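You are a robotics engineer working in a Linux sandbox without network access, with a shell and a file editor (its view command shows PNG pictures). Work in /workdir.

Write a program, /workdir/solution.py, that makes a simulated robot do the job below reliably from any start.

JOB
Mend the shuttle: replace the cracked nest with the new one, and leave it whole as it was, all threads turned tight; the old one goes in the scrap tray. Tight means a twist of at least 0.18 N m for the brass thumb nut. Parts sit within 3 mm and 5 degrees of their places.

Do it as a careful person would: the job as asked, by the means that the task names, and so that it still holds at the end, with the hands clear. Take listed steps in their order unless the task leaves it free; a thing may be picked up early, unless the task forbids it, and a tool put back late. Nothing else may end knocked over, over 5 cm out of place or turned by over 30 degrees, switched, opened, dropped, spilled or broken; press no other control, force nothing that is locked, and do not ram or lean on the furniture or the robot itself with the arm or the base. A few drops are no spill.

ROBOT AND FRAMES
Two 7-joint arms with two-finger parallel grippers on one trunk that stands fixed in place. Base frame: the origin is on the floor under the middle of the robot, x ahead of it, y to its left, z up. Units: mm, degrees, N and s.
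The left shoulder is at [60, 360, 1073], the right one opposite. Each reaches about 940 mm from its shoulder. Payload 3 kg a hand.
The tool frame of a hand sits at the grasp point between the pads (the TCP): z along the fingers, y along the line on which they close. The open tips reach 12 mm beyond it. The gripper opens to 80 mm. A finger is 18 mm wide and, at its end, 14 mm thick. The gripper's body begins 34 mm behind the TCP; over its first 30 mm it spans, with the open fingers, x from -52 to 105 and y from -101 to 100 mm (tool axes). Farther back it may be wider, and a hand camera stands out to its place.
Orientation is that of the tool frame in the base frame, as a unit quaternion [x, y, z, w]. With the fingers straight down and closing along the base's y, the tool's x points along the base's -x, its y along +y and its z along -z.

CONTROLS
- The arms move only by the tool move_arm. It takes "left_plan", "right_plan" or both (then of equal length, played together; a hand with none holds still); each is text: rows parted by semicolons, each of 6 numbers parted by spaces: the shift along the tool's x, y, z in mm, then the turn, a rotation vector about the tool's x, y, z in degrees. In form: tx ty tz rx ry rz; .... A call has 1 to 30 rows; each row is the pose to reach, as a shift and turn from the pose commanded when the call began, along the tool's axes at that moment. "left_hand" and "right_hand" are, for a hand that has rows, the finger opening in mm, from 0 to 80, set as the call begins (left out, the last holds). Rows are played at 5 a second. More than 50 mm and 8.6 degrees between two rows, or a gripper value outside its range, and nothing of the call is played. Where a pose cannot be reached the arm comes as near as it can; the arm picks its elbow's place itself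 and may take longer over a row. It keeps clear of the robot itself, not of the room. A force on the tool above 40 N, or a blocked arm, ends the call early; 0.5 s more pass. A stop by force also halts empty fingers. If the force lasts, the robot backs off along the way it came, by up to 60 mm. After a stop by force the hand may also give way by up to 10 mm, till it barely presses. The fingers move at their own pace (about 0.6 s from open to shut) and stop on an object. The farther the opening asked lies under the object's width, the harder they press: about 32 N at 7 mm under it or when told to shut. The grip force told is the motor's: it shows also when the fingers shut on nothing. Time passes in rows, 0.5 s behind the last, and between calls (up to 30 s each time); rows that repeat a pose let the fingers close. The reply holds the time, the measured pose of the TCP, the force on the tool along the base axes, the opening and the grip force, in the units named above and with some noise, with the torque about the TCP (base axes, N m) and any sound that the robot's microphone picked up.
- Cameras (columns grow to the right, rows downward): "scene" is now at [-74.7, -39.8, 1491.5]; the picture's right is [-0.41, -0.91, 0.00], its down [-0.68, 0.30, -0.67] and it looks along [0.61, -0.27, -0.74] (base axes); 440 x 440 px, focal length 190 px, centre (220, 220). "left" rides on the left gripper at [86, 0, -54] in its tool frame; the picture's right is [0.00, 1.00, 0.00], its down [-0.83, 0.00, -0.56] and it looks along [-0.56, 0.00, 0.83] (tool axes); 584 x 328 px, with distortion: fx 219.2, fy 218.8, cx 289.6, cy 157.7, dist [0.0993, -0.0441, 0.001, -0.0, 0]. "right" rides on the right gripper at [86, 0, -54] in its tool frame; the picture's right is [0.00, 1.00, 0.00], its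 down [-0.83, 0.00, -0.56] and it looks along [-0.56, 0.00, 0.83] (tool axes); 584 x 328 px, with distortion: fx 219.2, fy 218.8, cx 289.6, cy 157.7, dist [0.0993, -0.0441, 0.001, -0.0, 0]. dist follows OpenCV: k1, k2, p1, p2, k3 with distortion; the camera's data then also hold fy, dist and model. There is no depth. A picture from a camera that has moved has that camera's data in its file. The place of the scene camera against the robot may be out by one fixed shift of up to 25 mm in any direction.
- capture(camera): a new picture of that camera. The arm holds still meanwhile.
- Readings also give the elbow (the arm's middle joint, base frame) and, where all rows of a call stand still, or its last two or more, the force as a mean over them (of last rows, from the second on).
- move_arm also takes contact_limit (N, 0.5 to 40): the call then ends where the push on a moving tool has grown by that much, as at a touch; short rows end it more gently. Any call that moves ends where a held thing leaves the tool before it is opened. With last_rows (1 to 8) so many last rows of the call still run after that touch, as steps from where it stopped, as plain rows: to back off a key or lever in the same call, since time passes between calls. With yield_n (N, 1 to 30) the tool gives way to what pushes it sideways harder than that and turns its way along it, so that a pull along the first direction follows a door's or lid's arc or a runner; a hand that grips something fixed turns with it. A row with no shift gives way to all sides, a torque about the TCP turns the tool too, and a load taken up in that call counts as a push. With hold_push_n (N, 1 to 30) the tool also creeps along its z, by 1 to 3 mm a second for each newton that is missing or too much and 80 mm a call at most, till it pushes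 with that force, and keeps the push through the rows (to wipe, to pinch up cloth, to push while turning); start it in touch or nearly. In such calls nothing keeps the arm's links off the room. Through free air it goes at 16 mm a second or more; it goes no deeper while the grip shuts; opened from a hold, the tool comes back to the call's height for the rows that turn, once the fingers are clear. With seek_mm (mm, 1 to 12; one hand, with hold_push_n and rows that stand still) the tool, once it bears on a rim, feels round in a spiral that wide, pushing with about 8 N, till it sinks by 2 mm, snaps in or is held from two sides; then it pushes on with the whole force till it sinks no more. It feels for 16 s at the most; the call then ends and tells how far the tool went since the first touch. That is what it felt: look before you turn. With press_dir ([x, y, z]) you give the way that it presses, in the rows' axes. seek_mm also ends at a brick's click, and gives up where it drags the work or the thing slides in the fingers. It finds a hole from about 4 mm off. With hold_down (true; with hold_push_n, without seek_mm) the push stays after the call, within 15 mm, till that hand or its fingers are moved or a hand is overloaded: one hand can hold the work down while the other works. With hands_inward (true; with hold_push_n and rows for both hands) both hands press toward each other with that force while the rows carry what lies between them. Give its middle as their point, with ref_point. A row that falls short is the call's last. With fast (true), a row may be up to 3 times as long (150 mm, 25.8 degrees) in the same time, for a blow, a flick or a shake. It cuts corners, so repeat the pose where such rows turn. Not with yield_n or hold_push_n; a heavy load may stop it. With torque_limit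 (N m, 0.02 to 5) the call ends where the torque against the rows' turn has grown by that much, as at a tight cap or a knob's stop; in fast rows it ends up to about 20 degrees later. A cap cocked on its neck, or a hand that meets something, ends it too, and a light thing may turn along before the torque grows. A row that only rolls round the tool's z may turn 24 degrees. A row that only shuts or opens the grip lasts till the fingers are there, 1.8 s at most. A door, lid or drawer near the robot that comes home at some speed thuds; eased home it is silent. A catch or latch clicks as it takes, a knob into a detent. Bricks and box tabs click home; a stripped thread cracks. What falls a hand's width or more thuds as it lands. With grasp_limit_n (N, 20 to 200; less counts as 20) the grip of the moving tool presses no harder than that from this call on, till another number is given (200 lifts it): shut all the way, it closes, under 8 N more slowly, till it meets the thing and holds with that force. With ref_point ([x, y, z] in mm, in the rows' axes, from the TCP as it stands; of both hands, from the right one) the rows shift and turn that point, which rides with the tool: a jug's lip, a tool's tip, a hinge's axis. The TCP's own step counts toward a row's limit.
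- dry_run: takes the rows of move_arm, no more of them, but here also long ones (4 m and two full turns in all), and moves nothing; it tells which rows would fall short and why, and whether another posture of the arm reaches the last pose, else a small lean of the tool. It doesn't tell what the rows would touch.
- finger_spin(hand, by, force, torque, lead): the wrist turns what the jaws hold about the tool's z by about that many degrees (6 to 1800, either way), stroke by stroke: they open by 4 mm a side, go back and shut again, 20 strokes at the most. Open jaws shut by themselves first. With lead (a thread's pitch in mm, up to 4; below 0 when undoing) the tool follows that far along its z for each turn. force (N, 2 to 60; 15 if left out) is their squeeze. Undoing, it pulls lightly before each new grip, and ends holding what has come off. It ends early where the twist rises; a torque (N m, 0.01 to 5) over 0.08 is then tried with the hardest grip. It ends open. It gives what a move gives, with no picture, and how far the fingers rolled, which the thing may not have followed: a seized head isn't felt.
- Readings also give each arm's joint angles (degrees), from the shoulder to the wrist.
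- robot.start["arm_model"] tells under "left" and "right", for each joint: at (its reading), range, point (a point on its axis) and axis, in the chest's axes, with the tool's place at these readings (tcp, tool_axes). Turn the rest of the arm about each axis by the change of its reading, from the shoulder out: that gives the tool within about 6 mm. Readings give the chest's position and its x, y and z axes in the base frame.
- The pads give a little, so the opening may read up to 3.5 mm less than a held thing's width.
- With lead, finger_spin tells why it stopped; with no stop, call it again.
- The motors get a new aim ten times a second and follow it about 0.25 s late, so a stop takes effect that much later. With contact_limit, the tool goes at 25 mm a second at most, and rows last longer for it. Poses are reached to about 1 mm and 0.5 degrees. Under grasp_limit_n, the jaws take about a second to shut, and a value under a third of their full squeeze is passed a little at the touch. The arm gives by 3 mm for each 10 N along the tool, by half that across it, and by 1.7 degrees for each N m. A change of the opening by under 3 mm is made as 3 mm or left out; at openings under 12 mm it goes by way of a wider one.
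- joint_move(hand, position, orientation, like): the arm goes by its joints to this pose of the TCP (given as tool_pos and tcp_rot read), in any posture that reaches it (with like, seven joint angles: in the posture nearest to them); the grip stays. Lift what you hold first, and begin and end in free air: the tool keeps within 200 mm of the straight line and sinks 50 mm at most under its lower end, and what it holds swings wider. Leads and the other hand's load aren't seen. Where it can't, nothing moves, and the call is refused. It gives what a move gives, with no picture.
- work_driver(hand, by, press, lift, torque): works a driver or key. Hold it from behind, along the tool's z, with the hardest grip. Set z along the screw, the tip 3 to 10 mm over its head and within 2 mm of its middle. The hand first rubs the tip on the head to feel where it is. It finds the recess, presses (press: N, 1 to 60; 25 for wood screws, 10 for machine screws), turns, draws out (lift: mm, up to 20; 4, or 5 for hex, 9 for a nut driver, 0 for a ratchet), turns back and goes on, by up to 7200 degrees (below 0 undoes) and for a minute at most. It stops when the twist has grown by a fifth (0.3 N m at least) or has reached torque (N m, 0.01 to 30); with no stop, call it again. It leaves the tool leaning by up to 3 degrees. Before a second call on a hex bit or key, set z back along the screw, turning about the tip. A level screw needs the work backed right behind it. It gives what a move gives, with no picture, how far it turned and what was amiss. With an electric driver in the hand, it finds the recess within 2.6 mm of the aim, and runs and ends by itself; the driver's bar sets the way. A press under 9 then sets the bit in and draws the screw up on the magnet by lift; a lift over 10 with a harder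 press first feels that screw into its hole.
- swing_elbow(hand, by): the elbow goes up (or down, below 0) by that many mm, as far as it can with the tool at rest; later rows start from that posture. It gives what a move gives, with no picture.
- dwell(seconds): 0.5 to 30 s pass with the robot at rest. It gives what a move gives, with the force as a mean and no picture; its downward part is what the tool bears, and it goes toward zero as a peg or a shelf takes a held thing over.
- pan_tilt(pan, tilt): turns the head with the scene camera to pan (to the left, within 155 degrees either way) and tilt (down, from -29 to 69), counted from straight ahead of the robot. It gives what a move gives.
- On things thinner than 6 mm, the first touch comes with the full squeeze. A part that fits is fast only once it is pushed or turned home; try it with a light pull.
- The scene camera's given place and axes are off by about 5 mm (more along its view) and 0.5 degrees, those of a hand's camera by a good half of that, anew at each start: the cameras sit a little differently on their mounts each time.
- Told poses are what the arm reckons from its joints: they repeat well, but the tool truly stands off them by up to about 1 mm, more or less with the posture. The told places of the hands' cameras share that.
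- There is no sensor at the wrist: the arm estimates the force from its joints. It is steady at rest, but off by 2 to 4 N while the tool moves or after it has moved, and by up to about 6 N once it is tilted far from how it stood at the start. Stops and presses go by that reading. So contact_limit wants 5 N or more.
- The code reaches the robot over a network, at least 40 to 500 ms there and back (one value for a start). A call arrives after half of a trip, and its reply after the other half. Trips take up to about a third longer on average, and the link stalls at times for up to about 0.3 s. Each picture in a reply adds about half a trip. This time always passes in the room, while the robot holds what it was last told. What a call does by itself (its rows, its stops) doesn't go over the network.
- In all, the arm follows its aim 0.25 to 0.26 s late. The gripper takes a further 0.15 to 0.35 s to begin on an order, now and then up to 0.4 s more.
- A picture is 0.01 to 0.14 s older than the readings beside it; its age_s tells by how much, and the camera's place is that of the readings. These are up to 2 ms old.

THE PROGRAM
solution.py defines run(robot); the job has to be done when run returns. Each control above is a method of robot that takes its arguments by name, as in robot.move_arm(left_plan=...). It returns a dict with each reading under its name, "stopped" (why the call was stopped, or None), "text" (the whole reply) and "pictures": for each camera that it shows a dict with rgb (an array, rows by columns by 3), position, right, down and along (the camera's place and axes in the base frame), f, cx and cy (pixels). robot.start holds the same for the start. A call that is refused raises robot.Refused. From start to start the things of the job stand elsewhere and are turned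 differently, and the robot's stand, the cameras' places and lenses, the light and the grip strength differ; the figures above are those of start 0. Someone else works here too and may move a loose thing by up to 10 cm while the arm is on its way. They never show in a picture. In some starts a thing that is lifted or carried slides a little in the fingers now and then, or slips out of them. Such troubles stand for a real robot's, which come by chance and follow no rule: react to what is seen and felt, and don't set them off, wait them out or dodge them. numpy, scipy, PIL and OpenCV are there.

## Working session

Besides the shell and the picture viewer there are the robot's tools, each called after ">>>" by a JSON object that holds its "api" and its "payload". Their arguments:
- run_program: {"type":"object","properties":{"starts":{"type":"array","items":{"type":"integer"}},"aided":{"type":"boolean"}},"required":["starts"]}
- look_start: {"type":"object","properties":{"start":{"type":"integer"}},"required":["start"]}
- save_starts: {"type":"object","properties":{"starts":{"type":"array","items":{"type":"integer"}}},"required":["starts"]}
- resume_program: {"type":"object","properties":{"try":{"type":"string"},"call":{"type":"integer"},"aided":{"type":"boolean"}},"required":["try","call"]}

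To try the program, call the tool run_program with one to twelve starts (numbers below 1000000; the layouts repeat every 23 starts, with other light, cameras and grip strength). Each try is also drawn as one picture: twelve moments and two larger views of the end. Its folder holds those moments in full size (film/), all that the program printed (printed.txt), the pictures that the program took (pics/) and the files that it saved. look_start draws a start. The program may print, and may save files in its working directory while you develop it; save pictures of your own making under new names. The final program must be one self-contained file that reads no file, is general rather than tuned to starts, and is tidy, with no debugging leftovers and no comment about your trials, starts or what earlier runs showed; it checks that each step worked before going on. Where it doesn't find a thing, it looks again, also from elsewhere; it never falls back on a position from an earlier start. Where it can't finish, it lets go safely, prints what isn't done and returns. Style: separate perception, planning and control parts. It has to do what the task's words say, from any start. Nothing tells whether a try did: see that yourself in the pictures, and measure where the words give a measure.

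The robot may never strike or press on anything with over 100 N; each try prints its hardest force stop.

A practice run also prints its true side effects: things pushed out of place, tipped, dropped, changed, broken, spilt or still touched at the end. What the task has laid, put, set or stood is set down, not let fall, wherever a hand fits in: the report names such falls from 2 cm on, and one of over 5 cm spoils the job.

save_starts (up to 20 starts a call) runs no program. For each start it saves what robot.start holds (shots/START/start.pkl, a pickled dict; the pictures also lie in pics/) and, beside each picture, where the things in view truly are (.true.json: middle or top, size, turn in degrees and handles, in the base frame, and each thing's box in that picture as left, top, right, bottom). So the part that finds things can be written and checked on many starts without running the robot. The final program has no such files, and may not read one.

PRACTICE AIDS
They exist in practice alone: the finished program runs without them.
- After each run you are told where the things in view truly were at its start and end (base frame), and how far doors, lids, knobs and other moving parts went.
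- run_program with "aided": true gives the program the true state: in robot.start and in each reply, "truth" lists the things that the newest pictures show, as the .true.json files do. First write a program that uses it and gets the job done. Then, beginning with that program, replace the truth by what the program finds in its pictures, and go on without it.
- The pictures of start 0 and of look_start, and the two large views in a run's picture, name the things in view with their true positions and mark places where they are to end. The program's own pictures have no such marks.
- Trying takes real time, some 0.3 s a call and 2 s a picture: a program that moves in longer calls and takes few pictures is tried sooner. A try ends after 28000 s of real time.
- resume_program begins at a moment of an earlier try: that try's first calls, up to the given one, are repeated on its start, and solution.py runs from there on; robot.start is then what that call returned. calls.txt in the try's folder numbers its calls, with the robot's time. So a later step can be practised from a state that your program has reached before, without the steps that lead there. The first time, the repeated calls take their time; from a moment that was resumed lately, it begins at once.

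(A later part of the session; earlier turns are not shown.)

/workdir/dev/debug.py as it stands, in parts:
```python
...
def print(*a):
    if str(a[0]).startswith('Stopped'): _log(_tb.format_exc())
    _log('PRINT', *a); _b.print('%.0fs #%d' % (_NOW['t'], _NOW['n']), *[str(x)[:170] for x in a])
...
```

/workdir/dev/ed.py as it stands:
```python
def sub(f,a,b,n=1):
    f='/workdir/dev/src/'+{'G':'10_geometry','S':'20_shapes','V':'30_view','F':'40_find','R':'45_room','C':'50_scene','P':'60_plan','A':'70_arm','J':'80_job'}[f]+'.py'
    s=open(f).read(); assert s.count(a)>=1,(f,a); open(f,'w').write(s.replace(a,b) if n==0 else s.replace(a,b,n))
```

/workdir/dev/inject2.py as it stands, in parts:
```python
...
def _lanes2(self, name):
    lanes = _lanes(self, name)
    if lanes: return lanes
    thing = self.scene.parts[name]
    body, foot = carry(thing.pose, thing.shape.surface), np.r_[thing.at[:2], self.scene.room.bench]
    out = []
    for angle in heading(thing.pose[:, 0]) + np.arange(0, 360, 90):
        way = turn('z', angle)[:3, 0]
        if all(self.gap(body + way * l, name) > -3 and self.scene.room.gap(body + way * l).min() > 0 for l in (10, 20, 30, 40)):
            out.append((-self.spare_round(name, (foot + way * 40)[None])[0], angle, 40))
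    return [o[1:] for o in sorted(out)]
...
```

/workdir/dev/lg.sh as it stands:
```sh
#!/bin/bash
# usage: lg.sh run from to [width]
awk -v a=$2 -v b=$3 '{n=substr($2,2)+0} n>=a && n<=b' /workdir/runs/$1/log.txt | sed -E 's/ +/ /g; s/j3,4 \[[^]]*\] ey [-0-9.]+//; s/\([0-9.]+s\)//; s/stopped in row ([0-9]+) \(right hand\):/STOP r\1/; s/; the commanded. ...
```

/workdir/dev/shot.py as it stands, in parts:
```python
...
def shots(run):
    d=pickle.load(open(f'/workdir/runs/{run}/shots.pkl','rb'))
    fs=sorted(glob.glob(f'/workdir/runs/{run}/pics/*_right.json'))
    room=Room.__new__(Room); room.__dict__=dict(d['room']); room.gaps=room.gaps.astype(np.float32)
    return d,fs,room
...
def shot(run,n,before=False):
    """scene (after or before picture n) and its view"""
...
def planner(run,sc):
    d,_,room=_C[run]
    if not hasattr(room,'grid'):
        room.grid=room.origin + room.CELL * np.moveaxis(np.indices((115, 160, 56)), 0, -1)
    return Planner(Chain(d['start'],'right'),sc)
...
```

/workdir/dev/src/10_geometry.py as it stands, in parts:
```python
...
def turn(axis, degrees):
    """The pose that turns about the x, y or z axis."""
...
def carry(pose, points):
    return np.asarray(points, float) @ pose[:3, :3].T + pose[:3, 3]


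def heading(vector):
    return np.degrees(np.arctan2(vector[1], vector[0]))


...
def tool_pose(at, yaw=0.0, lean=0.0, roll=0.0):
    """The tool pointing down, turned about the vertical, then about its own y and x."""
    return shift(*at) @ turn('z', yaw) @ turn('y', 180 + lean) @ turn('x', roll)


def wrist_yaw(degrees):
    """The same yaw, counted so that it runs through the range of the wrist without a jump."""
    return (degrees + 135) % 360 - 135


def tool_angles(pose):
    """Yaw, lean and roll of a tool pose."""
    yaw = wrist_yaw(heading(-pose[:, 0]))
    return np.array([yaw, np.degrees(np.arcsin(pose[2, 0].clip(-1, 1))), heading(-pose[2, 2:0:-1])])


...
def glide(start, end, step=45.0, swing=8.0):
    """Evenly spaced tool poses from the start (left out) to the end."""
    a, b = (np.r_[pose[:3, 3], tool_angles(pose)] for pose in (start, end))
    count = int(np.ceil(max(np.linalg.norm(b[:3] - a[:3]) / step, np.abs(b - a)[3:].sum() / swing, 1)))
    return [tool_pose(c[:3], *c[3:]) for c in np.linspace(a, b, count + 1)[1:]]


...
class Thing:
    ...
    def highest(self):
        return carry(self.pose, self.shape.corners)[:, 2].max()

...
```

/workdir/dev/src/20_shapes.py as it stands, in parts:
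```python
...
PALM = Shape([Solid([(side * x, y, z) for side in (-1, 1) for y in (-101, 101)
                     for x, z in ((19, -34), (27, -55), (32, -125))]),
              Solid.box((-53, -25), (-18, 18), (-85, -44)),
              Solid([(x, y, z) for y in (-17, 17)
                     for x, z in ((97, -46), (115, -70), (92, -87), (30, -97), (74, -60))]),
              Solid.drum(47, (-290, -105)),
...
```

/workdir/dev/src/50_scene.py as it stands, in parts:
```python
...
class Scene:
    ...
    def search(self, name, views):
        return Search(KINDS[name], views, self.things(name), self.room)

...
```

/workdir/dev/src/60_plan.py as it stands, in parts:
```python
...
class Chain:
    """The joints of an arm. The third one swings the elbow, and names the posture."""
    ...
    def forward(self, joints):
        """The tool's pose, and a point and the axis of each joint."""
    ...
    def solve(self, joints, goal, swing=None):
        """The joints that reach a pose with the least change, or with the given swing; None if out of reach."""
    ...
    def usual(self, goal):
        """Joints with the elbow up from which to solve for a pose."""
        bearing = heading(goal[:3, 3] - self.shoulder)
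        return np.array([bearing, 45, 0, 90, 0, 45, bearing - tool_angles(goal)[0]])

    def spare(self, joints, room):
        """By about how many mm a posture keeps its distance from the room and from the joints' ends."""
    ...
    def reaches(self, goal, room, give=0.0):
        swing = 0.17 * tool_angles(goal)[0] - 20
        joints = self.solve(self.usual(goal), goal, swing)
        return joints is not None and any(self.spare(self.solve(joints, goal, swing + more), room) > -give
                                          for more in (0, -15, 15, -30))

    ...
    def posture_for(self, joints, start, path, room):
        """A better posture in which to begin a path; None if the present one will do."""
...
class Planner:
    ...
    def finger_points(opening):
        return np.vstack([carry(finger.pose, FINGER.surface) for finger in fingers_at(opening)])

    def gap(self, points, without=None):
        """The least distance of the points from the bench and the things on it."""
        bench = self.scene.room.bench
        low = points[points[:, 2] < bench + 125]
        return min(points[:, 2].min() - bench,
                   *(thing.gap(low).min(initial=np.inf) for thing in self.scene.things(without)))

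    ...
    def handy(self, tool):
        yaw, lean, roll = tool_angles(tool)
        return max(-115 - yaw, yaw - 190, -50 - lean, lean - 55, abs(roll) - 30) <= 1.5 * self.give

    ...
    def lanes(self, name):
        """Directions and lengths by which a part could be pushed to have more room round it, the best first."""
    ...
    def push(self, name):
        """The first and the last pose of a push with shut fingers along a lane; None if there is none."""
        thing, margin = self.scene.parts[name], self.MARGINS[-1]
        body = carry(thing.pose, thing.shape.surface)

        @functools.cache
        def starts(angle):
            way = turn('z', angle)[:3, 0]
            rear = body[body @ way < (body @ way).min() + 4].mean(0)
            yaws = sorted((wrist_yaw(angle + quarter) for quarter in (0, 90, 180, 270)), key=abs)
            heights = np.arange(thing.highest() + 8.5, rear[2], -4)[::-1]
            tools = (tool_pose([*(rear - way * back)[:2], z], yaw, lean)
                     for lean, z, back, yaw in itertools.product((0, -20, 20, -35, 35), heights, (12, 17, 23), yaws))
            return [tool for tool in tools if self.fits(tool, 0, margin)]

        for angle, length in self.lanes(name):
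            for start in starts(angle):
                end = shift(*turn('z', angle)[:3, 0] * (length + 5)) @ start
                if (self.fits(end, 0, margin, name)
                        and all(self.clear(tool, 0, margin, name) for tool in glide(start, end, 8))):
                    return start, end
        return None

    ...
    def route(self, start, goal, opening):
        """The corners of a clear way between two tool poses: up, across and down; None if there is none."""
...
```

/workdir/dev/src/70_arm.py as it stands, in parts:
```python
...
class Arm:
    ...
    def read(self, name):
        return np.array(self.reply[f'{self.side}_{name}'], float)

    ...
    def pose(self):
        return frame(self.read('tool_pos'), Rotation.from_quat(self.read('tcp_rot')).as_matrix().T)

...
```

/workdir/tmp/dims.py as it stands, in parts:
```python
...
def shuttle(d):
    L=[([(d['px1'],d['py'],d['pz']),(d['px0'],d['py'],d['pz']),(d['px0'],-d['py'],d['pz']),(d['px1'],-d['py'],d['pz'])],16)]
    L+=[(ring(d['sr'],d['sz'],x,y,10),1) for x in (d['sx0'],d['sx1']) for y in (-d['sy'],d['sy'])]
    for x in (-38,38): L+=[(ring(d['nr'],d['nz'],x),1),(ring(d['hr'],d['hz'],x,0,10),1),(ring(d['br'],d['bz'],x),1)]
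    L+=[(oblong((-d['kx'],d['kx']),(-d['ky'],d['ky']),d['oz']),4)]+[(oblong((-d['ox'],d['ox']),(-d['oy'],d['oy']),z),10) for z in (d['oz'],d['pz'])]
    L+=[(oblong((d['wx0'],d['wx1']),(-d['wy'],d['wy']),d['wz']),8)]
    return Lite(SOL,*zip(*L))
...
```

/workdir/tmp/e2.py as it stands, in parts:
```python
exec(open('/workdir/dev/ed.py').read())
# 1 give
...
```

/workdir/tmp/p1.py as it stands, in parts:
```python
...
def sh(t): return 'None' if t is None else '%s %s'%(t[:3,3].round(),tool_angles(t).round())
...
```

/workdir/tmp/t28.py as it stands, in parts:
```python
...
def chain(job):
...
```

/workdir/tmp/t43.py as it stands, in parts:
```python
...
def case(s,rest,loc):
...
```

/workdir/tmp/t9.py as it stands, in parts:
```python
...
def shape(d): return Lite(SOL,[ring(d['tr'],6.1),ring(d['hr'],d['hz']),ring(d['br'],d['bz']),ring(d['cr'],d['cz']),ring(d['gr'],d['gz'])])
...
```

```bash
cd /workdir && python - <<'EOF'
exec(open('/workdir/dev/ed.py').read())
sub('P','thing.highest() + 8.5','thing.highest() + 9')
sub('P','(12, 17, 23), yaws','(14, 19, 24), yaws')
EOF
time timeout 575 python tmp/t42.py 0 2
```

```text
0 0 [ 97. -80.  12.] STUCK 2
0 1 [151.  26.   6.] STUCK 7
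0 2 [215. -45.  14.] STUCK 4
0 3 [144.  73.  14.] push [25. 20.  7.] [-51.  -0.  -0.] by [-29.  35.] 3
1 0 [140. -72.  12.] STUCK 7
1 2 [134. -71.  14.] STUCK 9
1 3 [143. -62.  14.] STUCK 13
3 0 [151.  68.  12.] STUCK 3
3 1 [136.  39.   6.] STUCK 3
3 2 [121.  61.  14.] STUCK 3
3 2 [217. -51.  14.] push [ -5. -31.  22.] [-100.   20.   -0.] by [34. -6.] 11
3 3 [178. 149.  14.] push [ 15. -21.  15.] [41. -0. -0.] by [26. 23.] 3
4 2 [ 85. -70.  14.] push [-34.  -8.  22.] [ 92. -20.  -0.] by [  1. -35.] 13
6 0 [152.   2.  12.] STUCK 2
6 1 [145.  37.   6.] STUCK 5
6 1 [166.  30.   6.] STUCK 5
6 2 [ 82. -77.  14.] push [-36.  -6.  14.] [96. -0. -0.] by [  3. -25.] 8
6 3 [ -6. -76.  14.] push [-29.  10.  15.] [ 72. -20.  -0.] by [-14. -43.] 2
6 3 [ 38. -41.  26.] push [-23.  28.  23.] [ 36. -20.  -0.] by [-110.  -79.] 3
9 0 [118.   8.  12.] STUCK 2
9 0 [ 64. -68.  12.] STUCK 2
9 1 [228. -30.   6.] STUCK 4
9 2 [135. 100.  14.] STUCK 8
9 3 [59. 34. 26.] push [19. 19. 23.] [138. -20.  -0.] by [-100.   91.] 1
9 3 [ 34. -66.  14.] push [-26.   5.  23.] [-11. -20.  -0.] by [ -9. -44.] 1
10 1 [ 60. -73.   6.] push [-31.  -3.  21.] [-86.  -0.  -0.] by [  1. -15.] 2
10 2 [225.  60.  14.] push [ -3. -30.  14.] [ -5. -20.  -0.] by [135. -11.] 4
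10 2 [218.  63.  14.] push [  2. -30.  18.] [ 5. -0. -0.] by [135.  11.] 4
11 3 [93. 79. 14.] push [ 22. -22.  15.] [40. -0. -0.] by [65. 55.] 1
12 0 [132. -45.  12.] STUCK 3
12 1 [51. 65.  6.] push [13. 23. 21.] [60. -0. -0.] by [-117.   67.] 1
12 3 [ 168. -165.   14.] STUCK 6
12 3 [ 81. -68.  14.] STUCK 10
15 1 [115. -72.   6.] STUCK 7
15 2 [116.  85.  14.] STUCK 3
15 2 [ 87. -68.  14.] STUCK 15
15 3 [-35. -44.  26.] push [ 4. 26.  3.] [83. -0. -0.] by [-134.   16.] 5
17 2 [164. -58.  14.] push [-26.   5.  22.] [-13. -20.  -0.] by [-10. -44.] 12
17 2 [140.  86.  14.] STUCK 4
17 3 [151. 169.  14.] STUCK 21
17 3 [169. -12.  14.] push [-31.  -5.  23.] [-80.  -0.  -0.] by [  8. -44.] 4
19 0 [140. -37.  12.] STUCK 4
19 1 [168. -20.   6.] STUCK 5
19 2 [-44.  37.  26.] push [-5. 21.  2.] [89. -0. -0.] by [-125.    1.] 2
19 2 [118. -67.  14.] STUCK 8
[((0, 'G'), 14), ((0, 'STUCK'), 8), ((0, 'U'), 2), ((1, 'A'), 4), ((1, 'STUCK'), 7), ((1, 'T'), 11), ((1, 'push'), 2), ((2, 'STUCK'), 8), ((2, 'T'), 8), ((2, 'U'), 1), ((2, 'push'), 7), ((3, 'G'), 1), ((3, 'STUCK'), 4), ((3, 'U'), 10), ((3, 'push'), 9)]
real	5m29.333s
user	10m45.690s
sys	0m1.253s
```

```bash
cd /workdir && cat > tmp/t44.py <<'EOF'
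exec(open('/workdir/tmp/t43.py').read().split("if __name__=='__main__':\n  for")[0])
for s,rest,loc in ((9,0,(64,-68)),(0,0,(97,-80)),(9,0,(80,-68)),(9,0,(84,68)),(9,1,(84,68))):
    sc,pl,th,name=case(s,rest,loc)
    L=pl.lanes(name); h=heading(sc.shuttle.pose[:,0])
    print(s,loc,sorted({round((a-h)%360) for a,l in L}), [(round((a-h)%360),l) for a,l in L if abs((a-h)%360-270)<1])
    p=pl.push(name); print(p and (sh(p[0]),sh(p[1])))
    body=carry(th.pose,th.shape.surface)
    angle=h+(270 if loc[1]<0 else 90); way=turn('z',angle)[:3,0]; rear=body[body@way<(body@way).min()+4].mean(0)
    for back in (14,19):
      for q in (90,270):
        t=tool_pose([*(rear-way*back)[:2],th.highest()+9],wrist_yaw(angle+q-90))
        pts=[carry(t,b) for b in (PALM.corners,pl.finger_points(0),PALM.surface)]
        print('  ',back,round(wrist_yaw(angle+q-90)),np.round([pl.gap(p) for p in pts],1),np.round([sc.room.gap(p).min() for p in pts],1),pl.handy(t),pl.chain.reaches(t,sc.room))
EOF
python tmp/t44.py
```

```text
9 (64, -68) [0, 195, 210, 225, 240, 255, 270, 285, 300, 315, 330, 345] [(270, 40), (270, 20), (270, 30), (270, 50), (270, 60)]
None
   14 0 [17.9  2.7  2.5] [66.7 90.9 66.7] True True
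   14 180 [17.9  2.7  2.5] [19.5 90.9 19.5] True True
   19 0 [15.5  2.7  2.5] [72.2 96.9 72.2] True True
   19 180 [15.5  2.7  2.5] [25.2 96.9 25.2] True True
0 (97, -80) [0, 15, 180, 195, 210, 225, 240, 255, 270, 285, 300, 315, 330, 345] [(270, 30), (270, 20), (270, 40), (270, 10)]
None
   14 0 [14.5 -3.4  2.5] [49.6 72.2 49.6] True False
   14 180 [12.5 -3.4 10.6] [ 4.4 72.2  4.4] True False
   19 0 [12.5 -3.8  2.5] [55.5 77.6 55.5] True True
   19 180 [12.5 -3.5 10.6] [ 8.7 77.6  8.7] True True
9 (80, -68) [0, 195, 210, 225, 240, 255, 270, 285, 300, 315, 330, 345] [(270, 40), (270, 30), (270, 50), (270, 60)]
None
   14 0 [12.5 -2.4  2.5] [65.2 87.3 65.2] True True
   14 180 [12.5 -2.4  2.5] [18.7 87.3 18.7] True True
   19 0 [12.5 -2.4  2.5] [70.4 93.1 70.4] True True
   19 180 [12.5 -2.4  2.5] [24.6 93.1 24.6] True True
9 (84, 68) [30, 45, 60, 75, 90, 105, 120, 135, 150, 165] []
('[ 729. -177.  746.] [60. -0. -0.]', '[ 690. -155.  746.] [60. -0. -0.]')
   14 180 [12.5 -2.1  2.5] [ 92.6 170.6  92.6] True True
   14 0 [12.5 -2.1  2.5] [141.2 170.6 141.2] True True
   19 180 [12.5 -2.1  2.5] [ 87.1 167.6  87.1] True True
   19 0 [12.5 -2.1  2.5] [135.6 167.6 135.6] True True
9 (84, 68) [30, 45, 60, 75, 90, 105, 120, 135, 150, 165] []
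('[ 724. -175.  746.] [60. -0. -0.]', '[ 685. -152.  746.] [60. -0. -0.]')
   14 180 [12.5 -2.1  2.5] [ 92.6 170.6  92.6] True True
   14 0 [12.5 -2.1  2.5] [141.2 170.6 141.2] True True
   19 180 [12.5 -2.1  2.5] [ 87.1 167.6  87.1] True True
   19 0 [12.5 -2.1  2.5] [135.6 167.6 135.6] True True
```

```bash
cd /workdir && python - <<'EOF'
exec(open('/workdir/dev/ed.py').read())
sub('P','''        thing, margin = self.scene.parts[name], self.MARGINS[-1]
''','''        thing = self.scene.parts[name]
''')
sub('P','def starts(angle):','def starts(angle, margin):')
sub('P','''        for angle, length in self.lanes(name):
            for start in starts(angle):
''','''        for margin, (angle, length) in itertools.product((self.MARGINS[-1], self.FINGER_MARGIN), self.lanes(name)):
            for start in starts(angle, margin):
''')
EOF
python tmp/t44.py | grep -v '^  '; dev/lg.sh 032_start104 150 200 260; cat runs/032_start104/printed.txt
```

```text
9 (64, -68) [0, 195, 210, 225, 240, 255, 270, 285, 300, 315, 330, 345] [(270, 40), (270, 20), (270, 30), (270, 50), (270, 60)]
('[ 802. -181.  746.] [180.  -0.  -0.]', '[ 827. -181.  746.] [180.  -0.  -0.]')
0 (97, -80) [0, 15, 180, 195, 210, 225, 240, 255, 270, 285, 300, 315, 330, 345] [(270, 30), (270, 20), (270, 40), (270, 10)]
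None
9 (80, -68) [0, 195, 210, 225, 240, 255, 270, 285, 300, 315, 330, 345] [(270, 40), (270, 30), (270, 50), (270, 60)]
None
9 (84, 68) [30, 45, 60, 75, 90, 105, 120, 135, 150, 165] []
('[ 729. -177.  746.] [60. -0. -0.]', '[ 690. -155.  746.] [60. -0. -0.]')
9 (84, 68) [30, 45, 60, 75, 90, 105, 120, 135, 150, 165] []
('[ 724. -175.  746.] [60. -0. -0.]', '[ 685. -152.  746.] [60. -0. -0.]')
 333.8 #150 m2 contact_limit=15 -> [ 684. -404.5 789.7] [-26.2 0.1 -0.1] w 39.9 g 37.1 F [0.3, 0.0, -0.4] Tz -0.13  
 333.8 #151 . in_hand 0.94 [ 0.3 -0.1 3.2] axis [ 0.4 -0.1 -57.3] 
 333.8 #151 . observe brass 0.84  
 336.0 #152 m1 -> [ 683.9 -404.5 795. ] [-26.2 0.1 -0.1] w 39.9 g 37.6 F [0.4, -0.9, -1.1] Tz -0.17  
 338.9 #153 m20 -> [ 770.2 -244.3 805.1] [-19.7 0.3 0.2] w 0.0 g 0.1 F [-1.3, 0.7, 1.0] Tz -0.05  STOP r11 the held thing left the tool
 338.9 #153 PRINT Trouble: the new nest slipped out of the fingers
 338.9 #153 BACK_OFF
 338.9 #153 HUNT new nest
 340.5 #154 m4 hand=80.0 -> [ 717.6 -243.4 870.1] [ 0.1 -0.2 0.2] w 80.2 g 0.0 F [0.9, 0.0, 0.7] Tz -0.09  
 340.5 #155 . anywhere green 0.91 [ 777.5 -246.4 752.1] h-5.7 t90.0 
 340.5 #155 . anywhere brass 0.74 [ 637. -202.9 731.8] h-54.0 t0.0 
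 340.5 #155 . observe orange 0.89, olive 0.93, brass 0.89, brass 0.75  
 340.5 #155 . anywhere green 0.91 [ 777.5 -246.4 752.1] h-5.7 t90.0 
 340.5 #155 . anywhere green 0.92 [ 776.1 -246.3 754. ] h-5.6 t89.7 
 340.5 #155 EXAMINE new nest
 353.6 #156 m3 -> [ 760.1 -246.6 849.1] [ 0. -0. 0.2] w 80.2 g 0.1 F [0.4, 0.3, 0.4] Tz 0.0  
 353.6 #157 . anywhere green 0.90 [ 778.2 -246.4 752.1] h174.3 t90.0 
 353.6 #157 . observe shuttle 0.84 [ 769.3 -244.7 720.2] h90.0 t0.0, orange 0.91, olive 0.94  
 358.2 #158 m8 -> [ 767.4 -259.7 850.8] [55. -0.1 -0.2] w 80.2 g 0.1 F [-1.0, 1.6, 0.7] Tz -0.1  
 358.2 #159 . anywhere green 0.92 [ 778.5 -246.1 752.1] h174.3 t90.0 
 358.2 #159 . observe shuttle 0.88 [ 769.9 -244.4 719.8] h90.1 t0.0, orange 0.89, olive 0.98, brass 0.90  
 364.7 #160 m15 -> [ 767.1 -233.2 850.3] [-55.2 0.1 -0.2] w 80.2 g 0.1 F [-0.5, 0.5, 0.0] Tz -0.15  
 364.7 #161 . anywhere green 0.89 [ 778.2 -246. 752.1] h174.4 t90.0 
 364.7 #161 . observe shuttle 0.85 [ 769.7 -244.2 720.1] h90.0 t0.0, brass 0.93  
 364.7 #161 . anywhere green 0.89 [ 778.4 -246.1 752.1] h174.4 t90.0 
 364.7 #161 . identify new nest [ 778.4 -246.1 752.1] h174.4 t90.0 
 364.7 #161 FIT new nest
 364.7 #161 PICK_UP new nest
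 364.7 #161 . grasp None 
 364.7 #161 . grasp None 
 364.7 #161 . grasp new nest [ 778.4 -246.1 771.1] [ -5.6 -40. -0. ] off [12.2 0. 14.6] op 34 
 383.8 #162 m13 hand=34.0 -> [ 778.1 -245.8 826.8] [ -5.7 -40.1 0.1] w 34.2 g 0.0 F [-1.1, -0.3, -1.7] Tz 0.11  
 383.8 #163 . observe shuttle 0.84 [ 769.8 -245.1 719.6] h90.1 t0.0, green 0.97  
 383.8 #163 . grasp None 
 383.8 #163 . grasp None 
 383.8 #163 . grasp new nest [ 778.1 -246.4 771.1] [ -5.7 -40. -0. ] off [12.2 0. 14.6] op 34 
 395.4 #164 m1 hand=34.0 -> [ 778.2 -246.1 825.7] [ -5.5 -40. 0.2] w 34.2 g 0.0 F [-0.7, -0.9, -0.2] Tz 0.12  
 398.3 #165 m2 contact_limit=8 -> [ 778. -247.1 770.9] [ -5.5 -40. 0.2] w 34.2 g 0.0 F [-3.3, -0.2, 0.8] Tz 0.19  
 398.3 #166 . observe shuttle 0.63 [ 768.8 -245.1 719.9] h89.9 t0.0, green 0.93  
 400.3 #167 m2 hand=0.0 -> [ 778. -246.9 771. ] [ -5.7 -40.1 0.1] w 23.9 g 37.5 F [-2.2, -0.2, 2.0] Tz 0.19  
 403.2 #168 m2 contact_limit=15 -> [ 778.2 -246.8 825.8] [ -5.5 -40. 0.2] w 23.9 g 36.4 F [-2.6, -1.7, -0.7] Tz 0.05  
 403.2 #169 . in_hand 0.91 [11.7 -0. 14.9] axis [-0.1 57.3 -0.1] 
 403.2 #169 . observe shuttle 0.86 [ 769.7 -244.8 719.9] h90.0 t0.0  
 403.2 #169 SET_ASIDE
 403.2 #169 SET_DOWN
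 405.6 #170 m1 -> [ 777.9 -247.1 842.6] [ -5.6 -39.9 0. ] w 23.9 g 37.2 F [-2.9, -1.6, -1.8] Tz 0.27  
 409.3 #171 m20 -> [ 763. -379.9 857.1] [ 13.8 -22. 0.2] w 23.9 g 36.8 F [-1.0, 0.9, -1.4] Tz -0.03  the right forearm leant on something, up to 16 N | stops so far: 1 | STOP r15 the arm was blocked (forearm on something outside); the com
 409.3 #171 PRINT Trouble: STOP r15 the arm was blocked (forearm on something outside)
 409.3 #171 BACK_OFF
 409.3 #171 SET_ASIDE
 409.3 #171 SET_DOWN
 410.9 #172 joint -> [ 763.1 -379.5 856.7] [ 14. -21.7 0.3] w 23.9 g 36.6 F [-2.0, 1.2, -1.3] Tz -0.09  the right forearm leant on something, up to 8 N | stops so far: 1
 415.8 #173 m20 -> [ 764.5 -380.8 820.8] [89.7 50.3 0.2] w 23.9 g 37.0 F [0.2, 0.5, 2.1] Tz 0.02  stops so far: 1
 415.8 #174 . in_hand 0.95 [11.5 -0. 14.5] axis [-0.1 57.3 -0.2] 
 415.8 #174 . observe  
 417.7 #175 m1 -> [ 763.3 -381.3 820.7] [89.9 50.7 0.1] w 23.9 g 36.9 F [0.8, 0.3, 2.0] Tz -0.01  stops so far: 1
 421.6 #176 m16 contact_limit=6 -> [ 764.2 -382.4 772.4] [89.9 50.7 0.1] w 23.9 g 37.0 F [0.6, 1.4, 2.2] Tz -0.03  stops so far: 1 | STOP r9 the force on the tool changed by as much as was asked
 421.6 #176 . touch_down 0.1 
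 423.0 #177 m1 hand=35.9 -> [ 764.2 -382.4 772.4] [90. 50.7 -0. ] w 35.7 g 0.2 F [0.6, 1.4, 2.1] Tz -0.03  stops so far: 1
 425.9 #178 m2 contact_limit=15 -> [ 763.8 -382.3 827.4] [89.9 50.7 0.1] w 35.7 g 0.0 F [0.4, 0.5, 2.0] Tz -0.25  stops so far: 1
 425.9 #179 . observe green 0.91  
 425.9 #179 FIT new nest
 425.9 #179 PICK_UP new nest
 425.9 #179 . grasp None 
 425.9 #179 . grasp new nest [ 764.4 -402.1 811.1] [ -0.2 -30. -0. ] off [19.5 0. 33.8] op 57 
 435.8 #180 m20 hand=57.0 -> [ 764.3 -400. 862.4] [ 8.1 -22.8 0.2] w 56.6 g 0.0 F [-0.5, -0.1, 0.2] Tz -0.01  stops so far: 1
 437.1 #181 m3 -> [ 764.6 -402.1 866.7] [ 0.2 -29.8 0.2] w 56.6 g 0.0 F [-2.5, -0.2, 1.7] Tz -0.05  stops so far: 1
 437.1 #182 . observe green 0.94  
 437.1 #182 . grasp None 
 437.1 #182 . grasp new nest [ 764.8 -402.4 811.1] [ -0.4 -30. -0. ] off [19.5 0. 33.8] op 57 
 443.8 #183 m1 hand=57.0 -> [ 764.6 -402. 865.5] [ -0.2 -29.8 0.2] w 56.6 g 0.2 F [-2.6, 0.3, 0.8] Tz 0.02  stops so far: 1
 446.7 #184 m2 contact_limit=8 -> [ 764.7 -402.5 810.8] [ -0.2 -29.8 0.2] w 56.6 g 0.1 F [-2.5, 0.4, 0.1] Tz 0.15  stops so far: 1
 446.7 #185 . observe green 0.93  
 448.9 #186 m2 hand=0.0 -> [ 764.7 -402.2 811. ] [ -0.2 -29.8 0.2] w 39.9 g 37.0 F [-2.6, 0.5, 0.2] Tz 0.16  stops so far: 1
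 451.8 #187 m2 contact_limit=15 -> [ 764.7 -402.5 866.1] [ -0.2 -29.8 0.1] w 39.9 g 36.8 F [-2.1, -0.9, -1.6] Tz -0.06  stops so far: 1
 451.8 #188 . in_hand 0.93 [19.5 0. 33.9] axis [ 49.4 0. -29. ] 
 451.8 #188 . observe  
 451.8 #188 SET_ASIDE
 451.8 #188 SET_DOWN
 455.4 #189 joint -> [ 765.5 -401.8 866.1] [ -0.4 -29.9 0.2] w 39.9 g 37.1 F [-2.9, -0.8, 0.4] Tz 0.08  stops so far: 1
 460.1 #190 m20 -> [ 741.4 -387.5 815.6] [103.2 26.4 -0. ] w 39.9 g 37.3 F [1.4, -0.3, -0.8] Tz -0.01  stops so far: 1
 462.9 #191 m10 -> [ 730.8 -380.2 793.1] [150.2 51.7 -0.1] w 39.9 g 36.7 F [-1.3, 0.5, -0.7] Tz 0.11  stops so far: 1
 462.9 #192 . in_hand 0.92 [19.7 0.1 33.7] axis [ 49.4 -0.1 -29.1] 
 462.9 #192 . observe  
 464.9 #193 m1 -> [ 730. -381.3 792.6] [150.2 51.7 -0.1] w 39.9 g 37.1 F [-0.9, 0.7, -0.6] Tz 0.1  stops so far: 1
 468.7 #194 m16 contact_limit=6 -> [ 730. -380.7 744.2] [149.7 51.9 0.2] w 39.9 g 37.2 F [-1.0, -1.1, 2.9] Tz 0.25  stops so far: 1 | STOP r8 the force on the tool changed by as much as was asked
 468.7 #194 . touch_down -0.4 
 470.1 #195 m1 hand=51.9 -> [ 730. -380.8 744.2] [149.9 51.5 -0. ] w 52.1 g 0.1 F [-1.7, -1.1, 1.6] Tz 0.27  stops so far: 1
 473.0 #196 m2 contact_limit=15 -> [ 730.3 -381.4 798.6] [150.1 51. 0. ] w 52.1 g 0.1 F [-0.7, 0.1, 0.0] Tz 0.02  stops so far: 1
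 473.0 #197 . observe green 0.90  
 473.0 #197 PICK_UP new nest
 473.0 #197 . grasp new nest [ 764.4 -400.2 734.9] [-30.3 -0. -0. ] off [0. 0. 3.] op 57 
 478.5 #198 m20 hand=57.0 -> [ 754.2 -394.3 793. ] [25.8 16.1 -0.2] w 57.0 g 0.0 F [0.3, 1.1, 1.2] Tz -0.06  stops so far: 1
 481.2 #199 m10 -> [ 764.3 -399.8 790.3] [-30.2 0. -0. ] w 57.0 g 0.0 F [0.0, 0.6, 1.2] Tz -0.1  stops so far: 1
 481.2 #200 . observe green 0.95  
 481.2 #200 . grasp new nest [ 764.5 -400.5 734.9] [-30.2 -0. -0. ] off [0. 0. 3.] op 57 
258s #117 Trouble: the old nest slipped out of the fingers
339s #153 Trouble: the new nest slipped out of the fingers
409s #171 Trouble: stopped in row 15 (right hand): the arm was blocked (forearm on something outside); the commanded pose is now the measured one
491s #205 Trouble: the new nest slipped out of the fingers
807s #359 The shuttle is mended.
```

```bash
cd /workdir && grep -E '^ *[0-9.]+ #(16[89]|17[0-3]) ' runs/032_start104/log.txt | cut -c1-420; ls runs/032_start104 runs/032_start104/film; grep -E '^ *17[0-3]' runs/032_start104/calls.txt | cut -c1-1500; grep -l "leant" runs/*/log.txt
```

```text
 403.2 #168    move_ plan=2 contact_limit=15 -> [ 778.2 -246.8  825.8] [ -5.5 -40.    0.2] w 23.9 g 36.4 F [-2.6, -1.7, -0.7] Tz 0.05 j3,4 [-20.9, 107.8] ey -243.0 
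 403.2 #169    . in_hand 0.91 [11.7 -0.  14.9] axis [-0.1 57.3 -0.1] (0.5s)
 403.2 #169    . observe shuttle 0.86 [ 769.7 -244.8  719.9] h90.0 t0.0 ERR tray [2.  4.4 0.1] (0.5s)
 403.2 #169 SET_ASIDE
 403.2 #169 SET_DOWN
 405.6 #170    move_ plan=1 -> [ 777.9 -247.1  842.6] [ -5.6 -39.9   0. ] w 23.9 g 37.2 F [-2.9, -1.6, -1.8] Tz 0.27 j3,4 [-21.5, 108.8] ey -244.1 
 409.3 #171    move_ plan=20 -> [ 763.  -379.9  857.1] [ 13.8 -22.    0.2] w 23.9 g 36.8 F [-1.0, 0.9, -1.4] Tz -0.03 j3,4 [18.7, 107.2] ey -425.9 the right forearm leant on something, up to 16 N | stops so far: 1 | stopped in row 15 (right hand): the arm was blocked (forearm on something outside); the com
 409.3 #171 PRINT Trouble: stopped in row 15 (right hand): the arm was blocked (forearm on something outside); the commanded pose is now the measured one
 409.3 #171 BACK_OFF
 409.3 #171 SET_ASIDE
 409.3 #171 SET_DOWN
 410.9 #172    joint  -> [ 763.1 -379.5  856.7] [ 14.  -21.7   0.3] w 23.9 g 36.6 F [-2.0, 1.2, -1.3] Tz -0.09 j3,4 [6.7, 107.3] ey -385.0 the right forearm leant on something, up to 8 N | stops so far: 1
 415.8 #173    move_ plan=20 -> [ 764.5 -380.8  820.8] [89.7 50.3  0.2] w 23.9 g 37.0 F [0.2, 0.5, 2.1] Tz 0.02 j3,4 [-9.2, 78.8] ey -290.0 stops so far: 1
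runs/032_start104:
calls.txt
film
film.png
log.txt
pics
printed.txt
shots.pkl
solution.py

runs/032_start104/film:
00_0s.png
01_31s.png
02_76s.png
03_99s.png
04_130s.png
05_186s.png
06_235s.png
07_328s.png
08_436s.png
09_543s.png
10_753s.png
11_807s.png
170 405.6 s move_arm
171 409.3 s move_arm
172 410.9 s joint_move
173 415.8 s move_arm
runs/032_start104/log.txt
```

```bash
cd /workdir && cat > tmp/t45.py <<'EOF'
exec(open('/workdir/dev/shot.py').read())
run='032_start104'
sc,v=shot(run,169); pl=planner(run,sc); ch=pl.chain
print(ch.ranges.T, sc.room.wall)
a=tool_pose((777.9,-247.1,842.6),-5.6,-39.9); goal=tool_pose((763.3,-381.3,820.7),89.9,50.7)
j=ch.solve(ch.usual(a),a,-21.5); print(j, ch.forward(j)[1][3])
corners=pl.route(tool_pose((778.2,-246.8,825.8),-5.5,-40),goal,24)
for c in corners: print(c[:3,3].round(),tool_angles(c).round())
path=[]
for p,q in itertools.pairwise(corners):
    if not np.allclose(p,q): path+=[p]+glide(p,q,22)
print(len(path), ch.posture_for(j,corners[0],path,sc.room))
for k,p in enumerate(path):
    j=ch.solve(j,p); pts=ch.forward(j)[1]
    print(k,p[:3,3].round(),tool_angles(p).round(),j.round(),pts[3].round(),sc.room.gap(pts[[3,4]]).round(),round(ch.spare(j,sc.room)))
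EOF
python tmp/t45.py
```

```text
[[-164.  -99. -164.    6. -164.  -33. -209.]
 [ 164.   99.  164.  174.  164.  179.  119.]] [  0.     1.     0.   537.18]
[ 30.23  45.51 -21.5  108.88   5.48  -9.32  19.8 ] [ 316.35 -245.52 1239.52]
[ 778. -247.  831.] [ -6. -40.  -0.]
[ 778. -247.  831.] [ -6. -40.  -0.]
[ 763. -381.  845.] [ -6. -40.  -0.]
[ 763. -381.  845.] [90. 51. -0.]
[ 763. -381.  845.] [90. 51. -0.]
[ 763. -381.  821.] [90. 51. -0.]
36 [  9.37  53.54  14.5   81.33 102.98 -24.66 -93.44]
0 [ 778. -247.  831.] [ -6. -40.  -0.] [ 30.  47. -21. 108.   6. -10.  20.] [ 321. -245. 1232.] [293. 281.] 84
1 [ 776. -266.  833.] [ -6. -40.  -0.] [ 27.  46. -19. 110.   4. -11.  19.] [ 323. -258. 1237.] [280. 263.] 78
2 [ 774. -285.  835.] [ -6. -40.  -0.] [ 24.  45. -18. 111.   3. -12.  18.] [ 325. -272. 1242.] [266. 246.] 74
3 [ 772. -304.  837.] [ -6. -40.  -0.] [ 20.  44. -16. 112.   1. -13.  17.] [ 326. -286. 1247.] [252. 228.] 70
4 [ 770. -324.  839.] [ -6. -40.  -0.] [ 17.  43. -14. 113.  -1. -14.  16.] [ 327. -301. 1251.] [237. 210.] 66
5 [ 768. -343.  841.] [ -6. -40.  -0.] [ 13.  42. -13. 114.  -3. -14.  15.] [ 328. -316. 1254.] [222. 192.] 64
6 [ 765. -362.  843.] [ -6. -40.  -0.] [ 10.  41. -11. 114.  -4. -15.  14.] [ 328. -331. 1257.] [207. 174.] 57
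7 [ 763. -381.  845.] [ -6. -40.  -0.] [  6.  41.  -9. 115.  -6. -15.  13.] [ 327. -346. 1260.] [192. 156.] 42
8 [ 763. -381.  845.] [ -6. -40.  -0.] [  6.  41.  -9. 115.  -6. -15.  13.] [ 327. -346. 1260.] [192. 156.] 42
9 [ 763. -381.  845.] [ -2. -36.  -0.] [ -2.  39.  -2. 114. -12.  -9.  11.] [ 324. -373. 1265.] [165. 145.] 15
10 [ 763. -381.  845.] [  2. -32.  -0.] [-10.  39.   6. 112. -16.  -3.   8.] [ 320. -397. 1267.] [141. 138.] -9
11 [ 763. -381.  845.] [  6. -29.  -0.] [-16.  39.  13. 110. -18.   3.   3.] [ 316. -416. 1267.] [122. 133.] -28
12 [ 763. -381.  845.] [ 10. -25.  -0.] [-21.  40.  18. 108. -19.  10.  -2.] [ 314. -429. 1266.] [109. 130.] -41
13 [ 763. -381.  845.] [ 14. -21.  -0.] [-23.  41.  21. 106. -19.  17.  -6.] [ 314. -437. 1263.] [101. 128.] -49
14 [ 763. -381.  845.] [ 18. -17.  -0.] [-25.  41.  23. 103. -19.  23. -11.] [ 315. -441. 1260.] [ 97. 128.] -53
15 [ 763. -381.  845.] [ 22. -14.  -0.] [-25.  42.  24. 100. -19.  30. -15.] [ 317. -442. 1257.] [ 96. 128.] -54
16 [ 763. -381.  845.] [ 26. -10.  -0.] [-25.  43.  25.  97. -20.  36. -18.] [ 321. -441. 1252.] [ 97. 130.] -53
17 [ 763. -381.  845.] [30. -6. -0.] [-24.  44.  25.  94. -21.  42. -21.] [ 325. -439. 1247.] [ 99. 133.] -51
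18 [ 763. -381.  845.] [34. -2. -0.] [-23.  45.  25.  90. -22.  47. -24.] [ 330. -434. 1241.] [103. 137.] -47
19 [ 763. -381.  845.] [38.  2. -0.] [-21.  47.  24.  87. -24.  53. -27.] [ 335. -429. 1235.] [109. 144.] -41
20 [ 763. -381.  845.] [42.  5. -0.] [-19.  48.  24.  84. -25.  58. -30.] [ 340. -423. 1228.] [115. 151.] -35
21 [ 763. -381.  845.] [46.  9. -0.] [-17.  49.  23.  81. -27.  62. -32.] [ 345. -416. 1222.] [122. 161.] -28
22 [ 763. -381.  845.] [50. 13. -0.] [-15.  50.  22.  78. -29.  66. -35.] [ 350. -408. 1215.] [130. 171.] -20
23 [ 763. -381.  845.] [54. 17. -0.] [-13.  51.  21.  75. -32.  69. -37.] [ 354. -400. 1209.] [138. 183.] -12
24 [ 763. -381.  845.] [58. 20. -0.] [-12.  52.  20.  74. -34.  72. -40.] [ 357. -391. 1204.] [147. 195.] -3
25 [ 763. -381.  845.] [62. 24. -0.] [-10.  53.  19.  72. -37.  75. -42.] [ 360. -383. 1200.] [155. 208.] 5
26 [ 763. -381.  845.] [66. 28. -0.] [ -8.  54.  18.  71. -40.  76. -44.] [ 362. -375. 1197.] [163. 220.] 13
27 [ 763. -381.  845.] [70. 32. -0.] [ -6.  54.  17.  71. -43.  77. -46.] [ 363. -367. 1195.] [171. 233.] 21
28 [ 763. -381.  845.] [74. 36. -0.] [ -4.  54.  16.  72. -46.  78. -48.] [ 363. -360. 1195.] [178. 245.] 28
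29 [ 763. -381.  845.] [78. 39. -0.] [ -3.  54.  15.  73. -50.  78. -49.] [ 362. -353. 1196.] [185. 256.] 35
30 [ 763. -381.  845.] [82. 43. -0.] [ -1.  53.  13.  75. -53.  77. -49.] [ 361. -347. 1198.] [191. 266.] 41
31 [ 763. -381.  845.] [86. 47. -0.] [  0.  53.  12.  77. -57.  77. -50.] [ 360. -341. 1200.] [197. 274.] 47
32 [ 763. -381.  845.] [90. 51. -0.] [  2.  52.  11.  79. -61.  76. -50.] [ 358. -335. 1203.] [203. 282.] 53
33 [ 763. -381.  845.] [90. 51. -0.] [  2.  52.  11.  79. -61.  76. -50.] [ 358. -335. 1203.] [203. 282.] 53
34 [ 763. -381.  833.] [90. 51. -0.] [  2.  53.  11.  78. -62.  75. -49.] [ 361. -335. 1197.] [203. 281.] 53
35 [ 763. -381.  821.] [90. 51. -0.] [  2.  55.  10.  78. -62.  75. -49.] [ 364. -334. 1189.] [204. 281.] 54
```

```bash
cd /workdir && cat > tmp/t46.py <<'EOF'
exec(open('/workdir/dev/shot.py').read())
import re,os
for d in sorted(glob.glob('runs/0[23]*_start*')):
    run=os.path.basename(d)
    if not os.path.exists(d+'/shots.pkl') or run<'024': continue
    try: dd,fs,room=shots(run)
    except Exception as e: print(run,'skip',e); continue
    ch=Chain(dd['start'],'right'); worst=[(999,0),(999,0)]
    for line in open(d+'/log.txt'):
        m=re.search(r'#(\d+)\s+\w+\s.*-> \[([^\]]*)\] \[([^\]]*)\].*j3,4 \[([-\d.]+),',line)
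        if not m or int(m[1])<10: continue
        p=tool_pose(np.array(m[2].split(),float),*np.array(m[3].split(),float))
        j=ch.solve(ch.usual(p),p,float(m[4]))
        if j is None: continue
        g=room.gap(ch.forward(j)[1][[3,4]])
        worst=[min(w,(round(float(x)),int(m[1]))) for w,x in zip(worst,g)]
    print(run,worst,flush=True)
EOF
timeout 500 python tmp/t46.py | awk '{printf "%s   ", $0; if (NR%2==0) print ""}'
```

```text
025_start12 [(154, 51), (170, 127)]   025_start13 [(148, 177), (193, 144)]   
025_start14 [(148, 58), (152, 53)]   025_start16 [(156, 50), (137, 127)]   
025_start18 [(159, 49), (186, 126)]   025_start19 [(151, 52), (147, 55)]   
025_start7 [(146, 200), (172, 124)]   025_start8 [(150, 52), (158, 123)]   
026_start23 [(152, 49), (139, 136)]   026_start24 [(150, 48), (158, 141)]   
026_start25 [(153, 287), (188, 126)]   026_start26 [(148, 54), (135, 53)]   
026_start28 [(146, 147), (123, 144)]   026_start29 [(156, 53), (138, 167)]   
026_start31 [(153, 52), (155, 132)]   026_start32 [(150, 51), (110, 209)]   
027_start10 [(152, 49), (156, 211)]   027_start17 [(148, 159), (139, 158)]   
027_start23 [(156, 51), (144, 172)]   027_start26 [(159, 150), (137, 150)]   
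027_start28 [(149, 428), (132, 152)]   027_start29 [(149, 189), (149, 189)]   
027_start31 [(148, 220), (140, 199)]   027_start32 [(151, 50), (114, 127)]   
028_start1 [(156, 55), (159, 172)]   028_start12 [(153, 51), (172, 184)]   
028_start15 [(156, 55), (140, 177)]   028_start17 [(149, 45), (166, 127)]   
028_start23 [(150, 50), (141, 187)]   028_start3 [(150, 57), (137, 54)]   
028_start4 [(146, 231), (144, 261)]   028_start9 [(155, 176), (104, 155)]   
029_start0 [(149, 25), (134, 241)]   029_start10 [(151, 49), (104, 198)]   
029_start13 [(150, 47), (140, 173)]   029_start2 [(149, 210), (143, 146)]   
029_start5 [(153, 51), (126, 156)]   029_start7 [(148, 276), (132, 202)]   
030_start0 [(149, 19), (145, 120)]   030_start11 [(154, 51), (223, 57)]   
030_start16 [(153, 48), (228, 48)]   030_start19 [(150, 34), (129, 117)]   
030_start5 [(152, 50), (163, 127)]   030_start6 [(152, 55), (145, 119)]   
031_start0 [(160, 59), (138, 153)]   031_start11 [(152, 49), (162, 152)]   
031_start16 [(154, 50), (145, 128)]   031_start19 [(154, 48), (138, 161)]   
031_start5 [(150, 51), (127, 156)]   031_start6 [(152, 39), (157, 54)]   
032_start100 [(151, 50), (164, 133)]   032_start101 [(155, 47), (107, 124)]   
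032_start102 [(149, 170), (131, 129)]   032_start103 [(152, 48), (158, 146)]   
032_start104 [(112, 171), (135, 171)]   032_start105 [(150, 48), (202, 126)]   
032_start106 [(153, 48), (162, 53)]   032_start107 [(152, 47), (220, 140)]   
032_start108 [(150, 20), (136, 122)]   032_start109 [(149, 59), (158, 136)]   
032_start110 [(161, 24), (198, 127)]   032_start111 [(153, 52), (147, 57)]   
```

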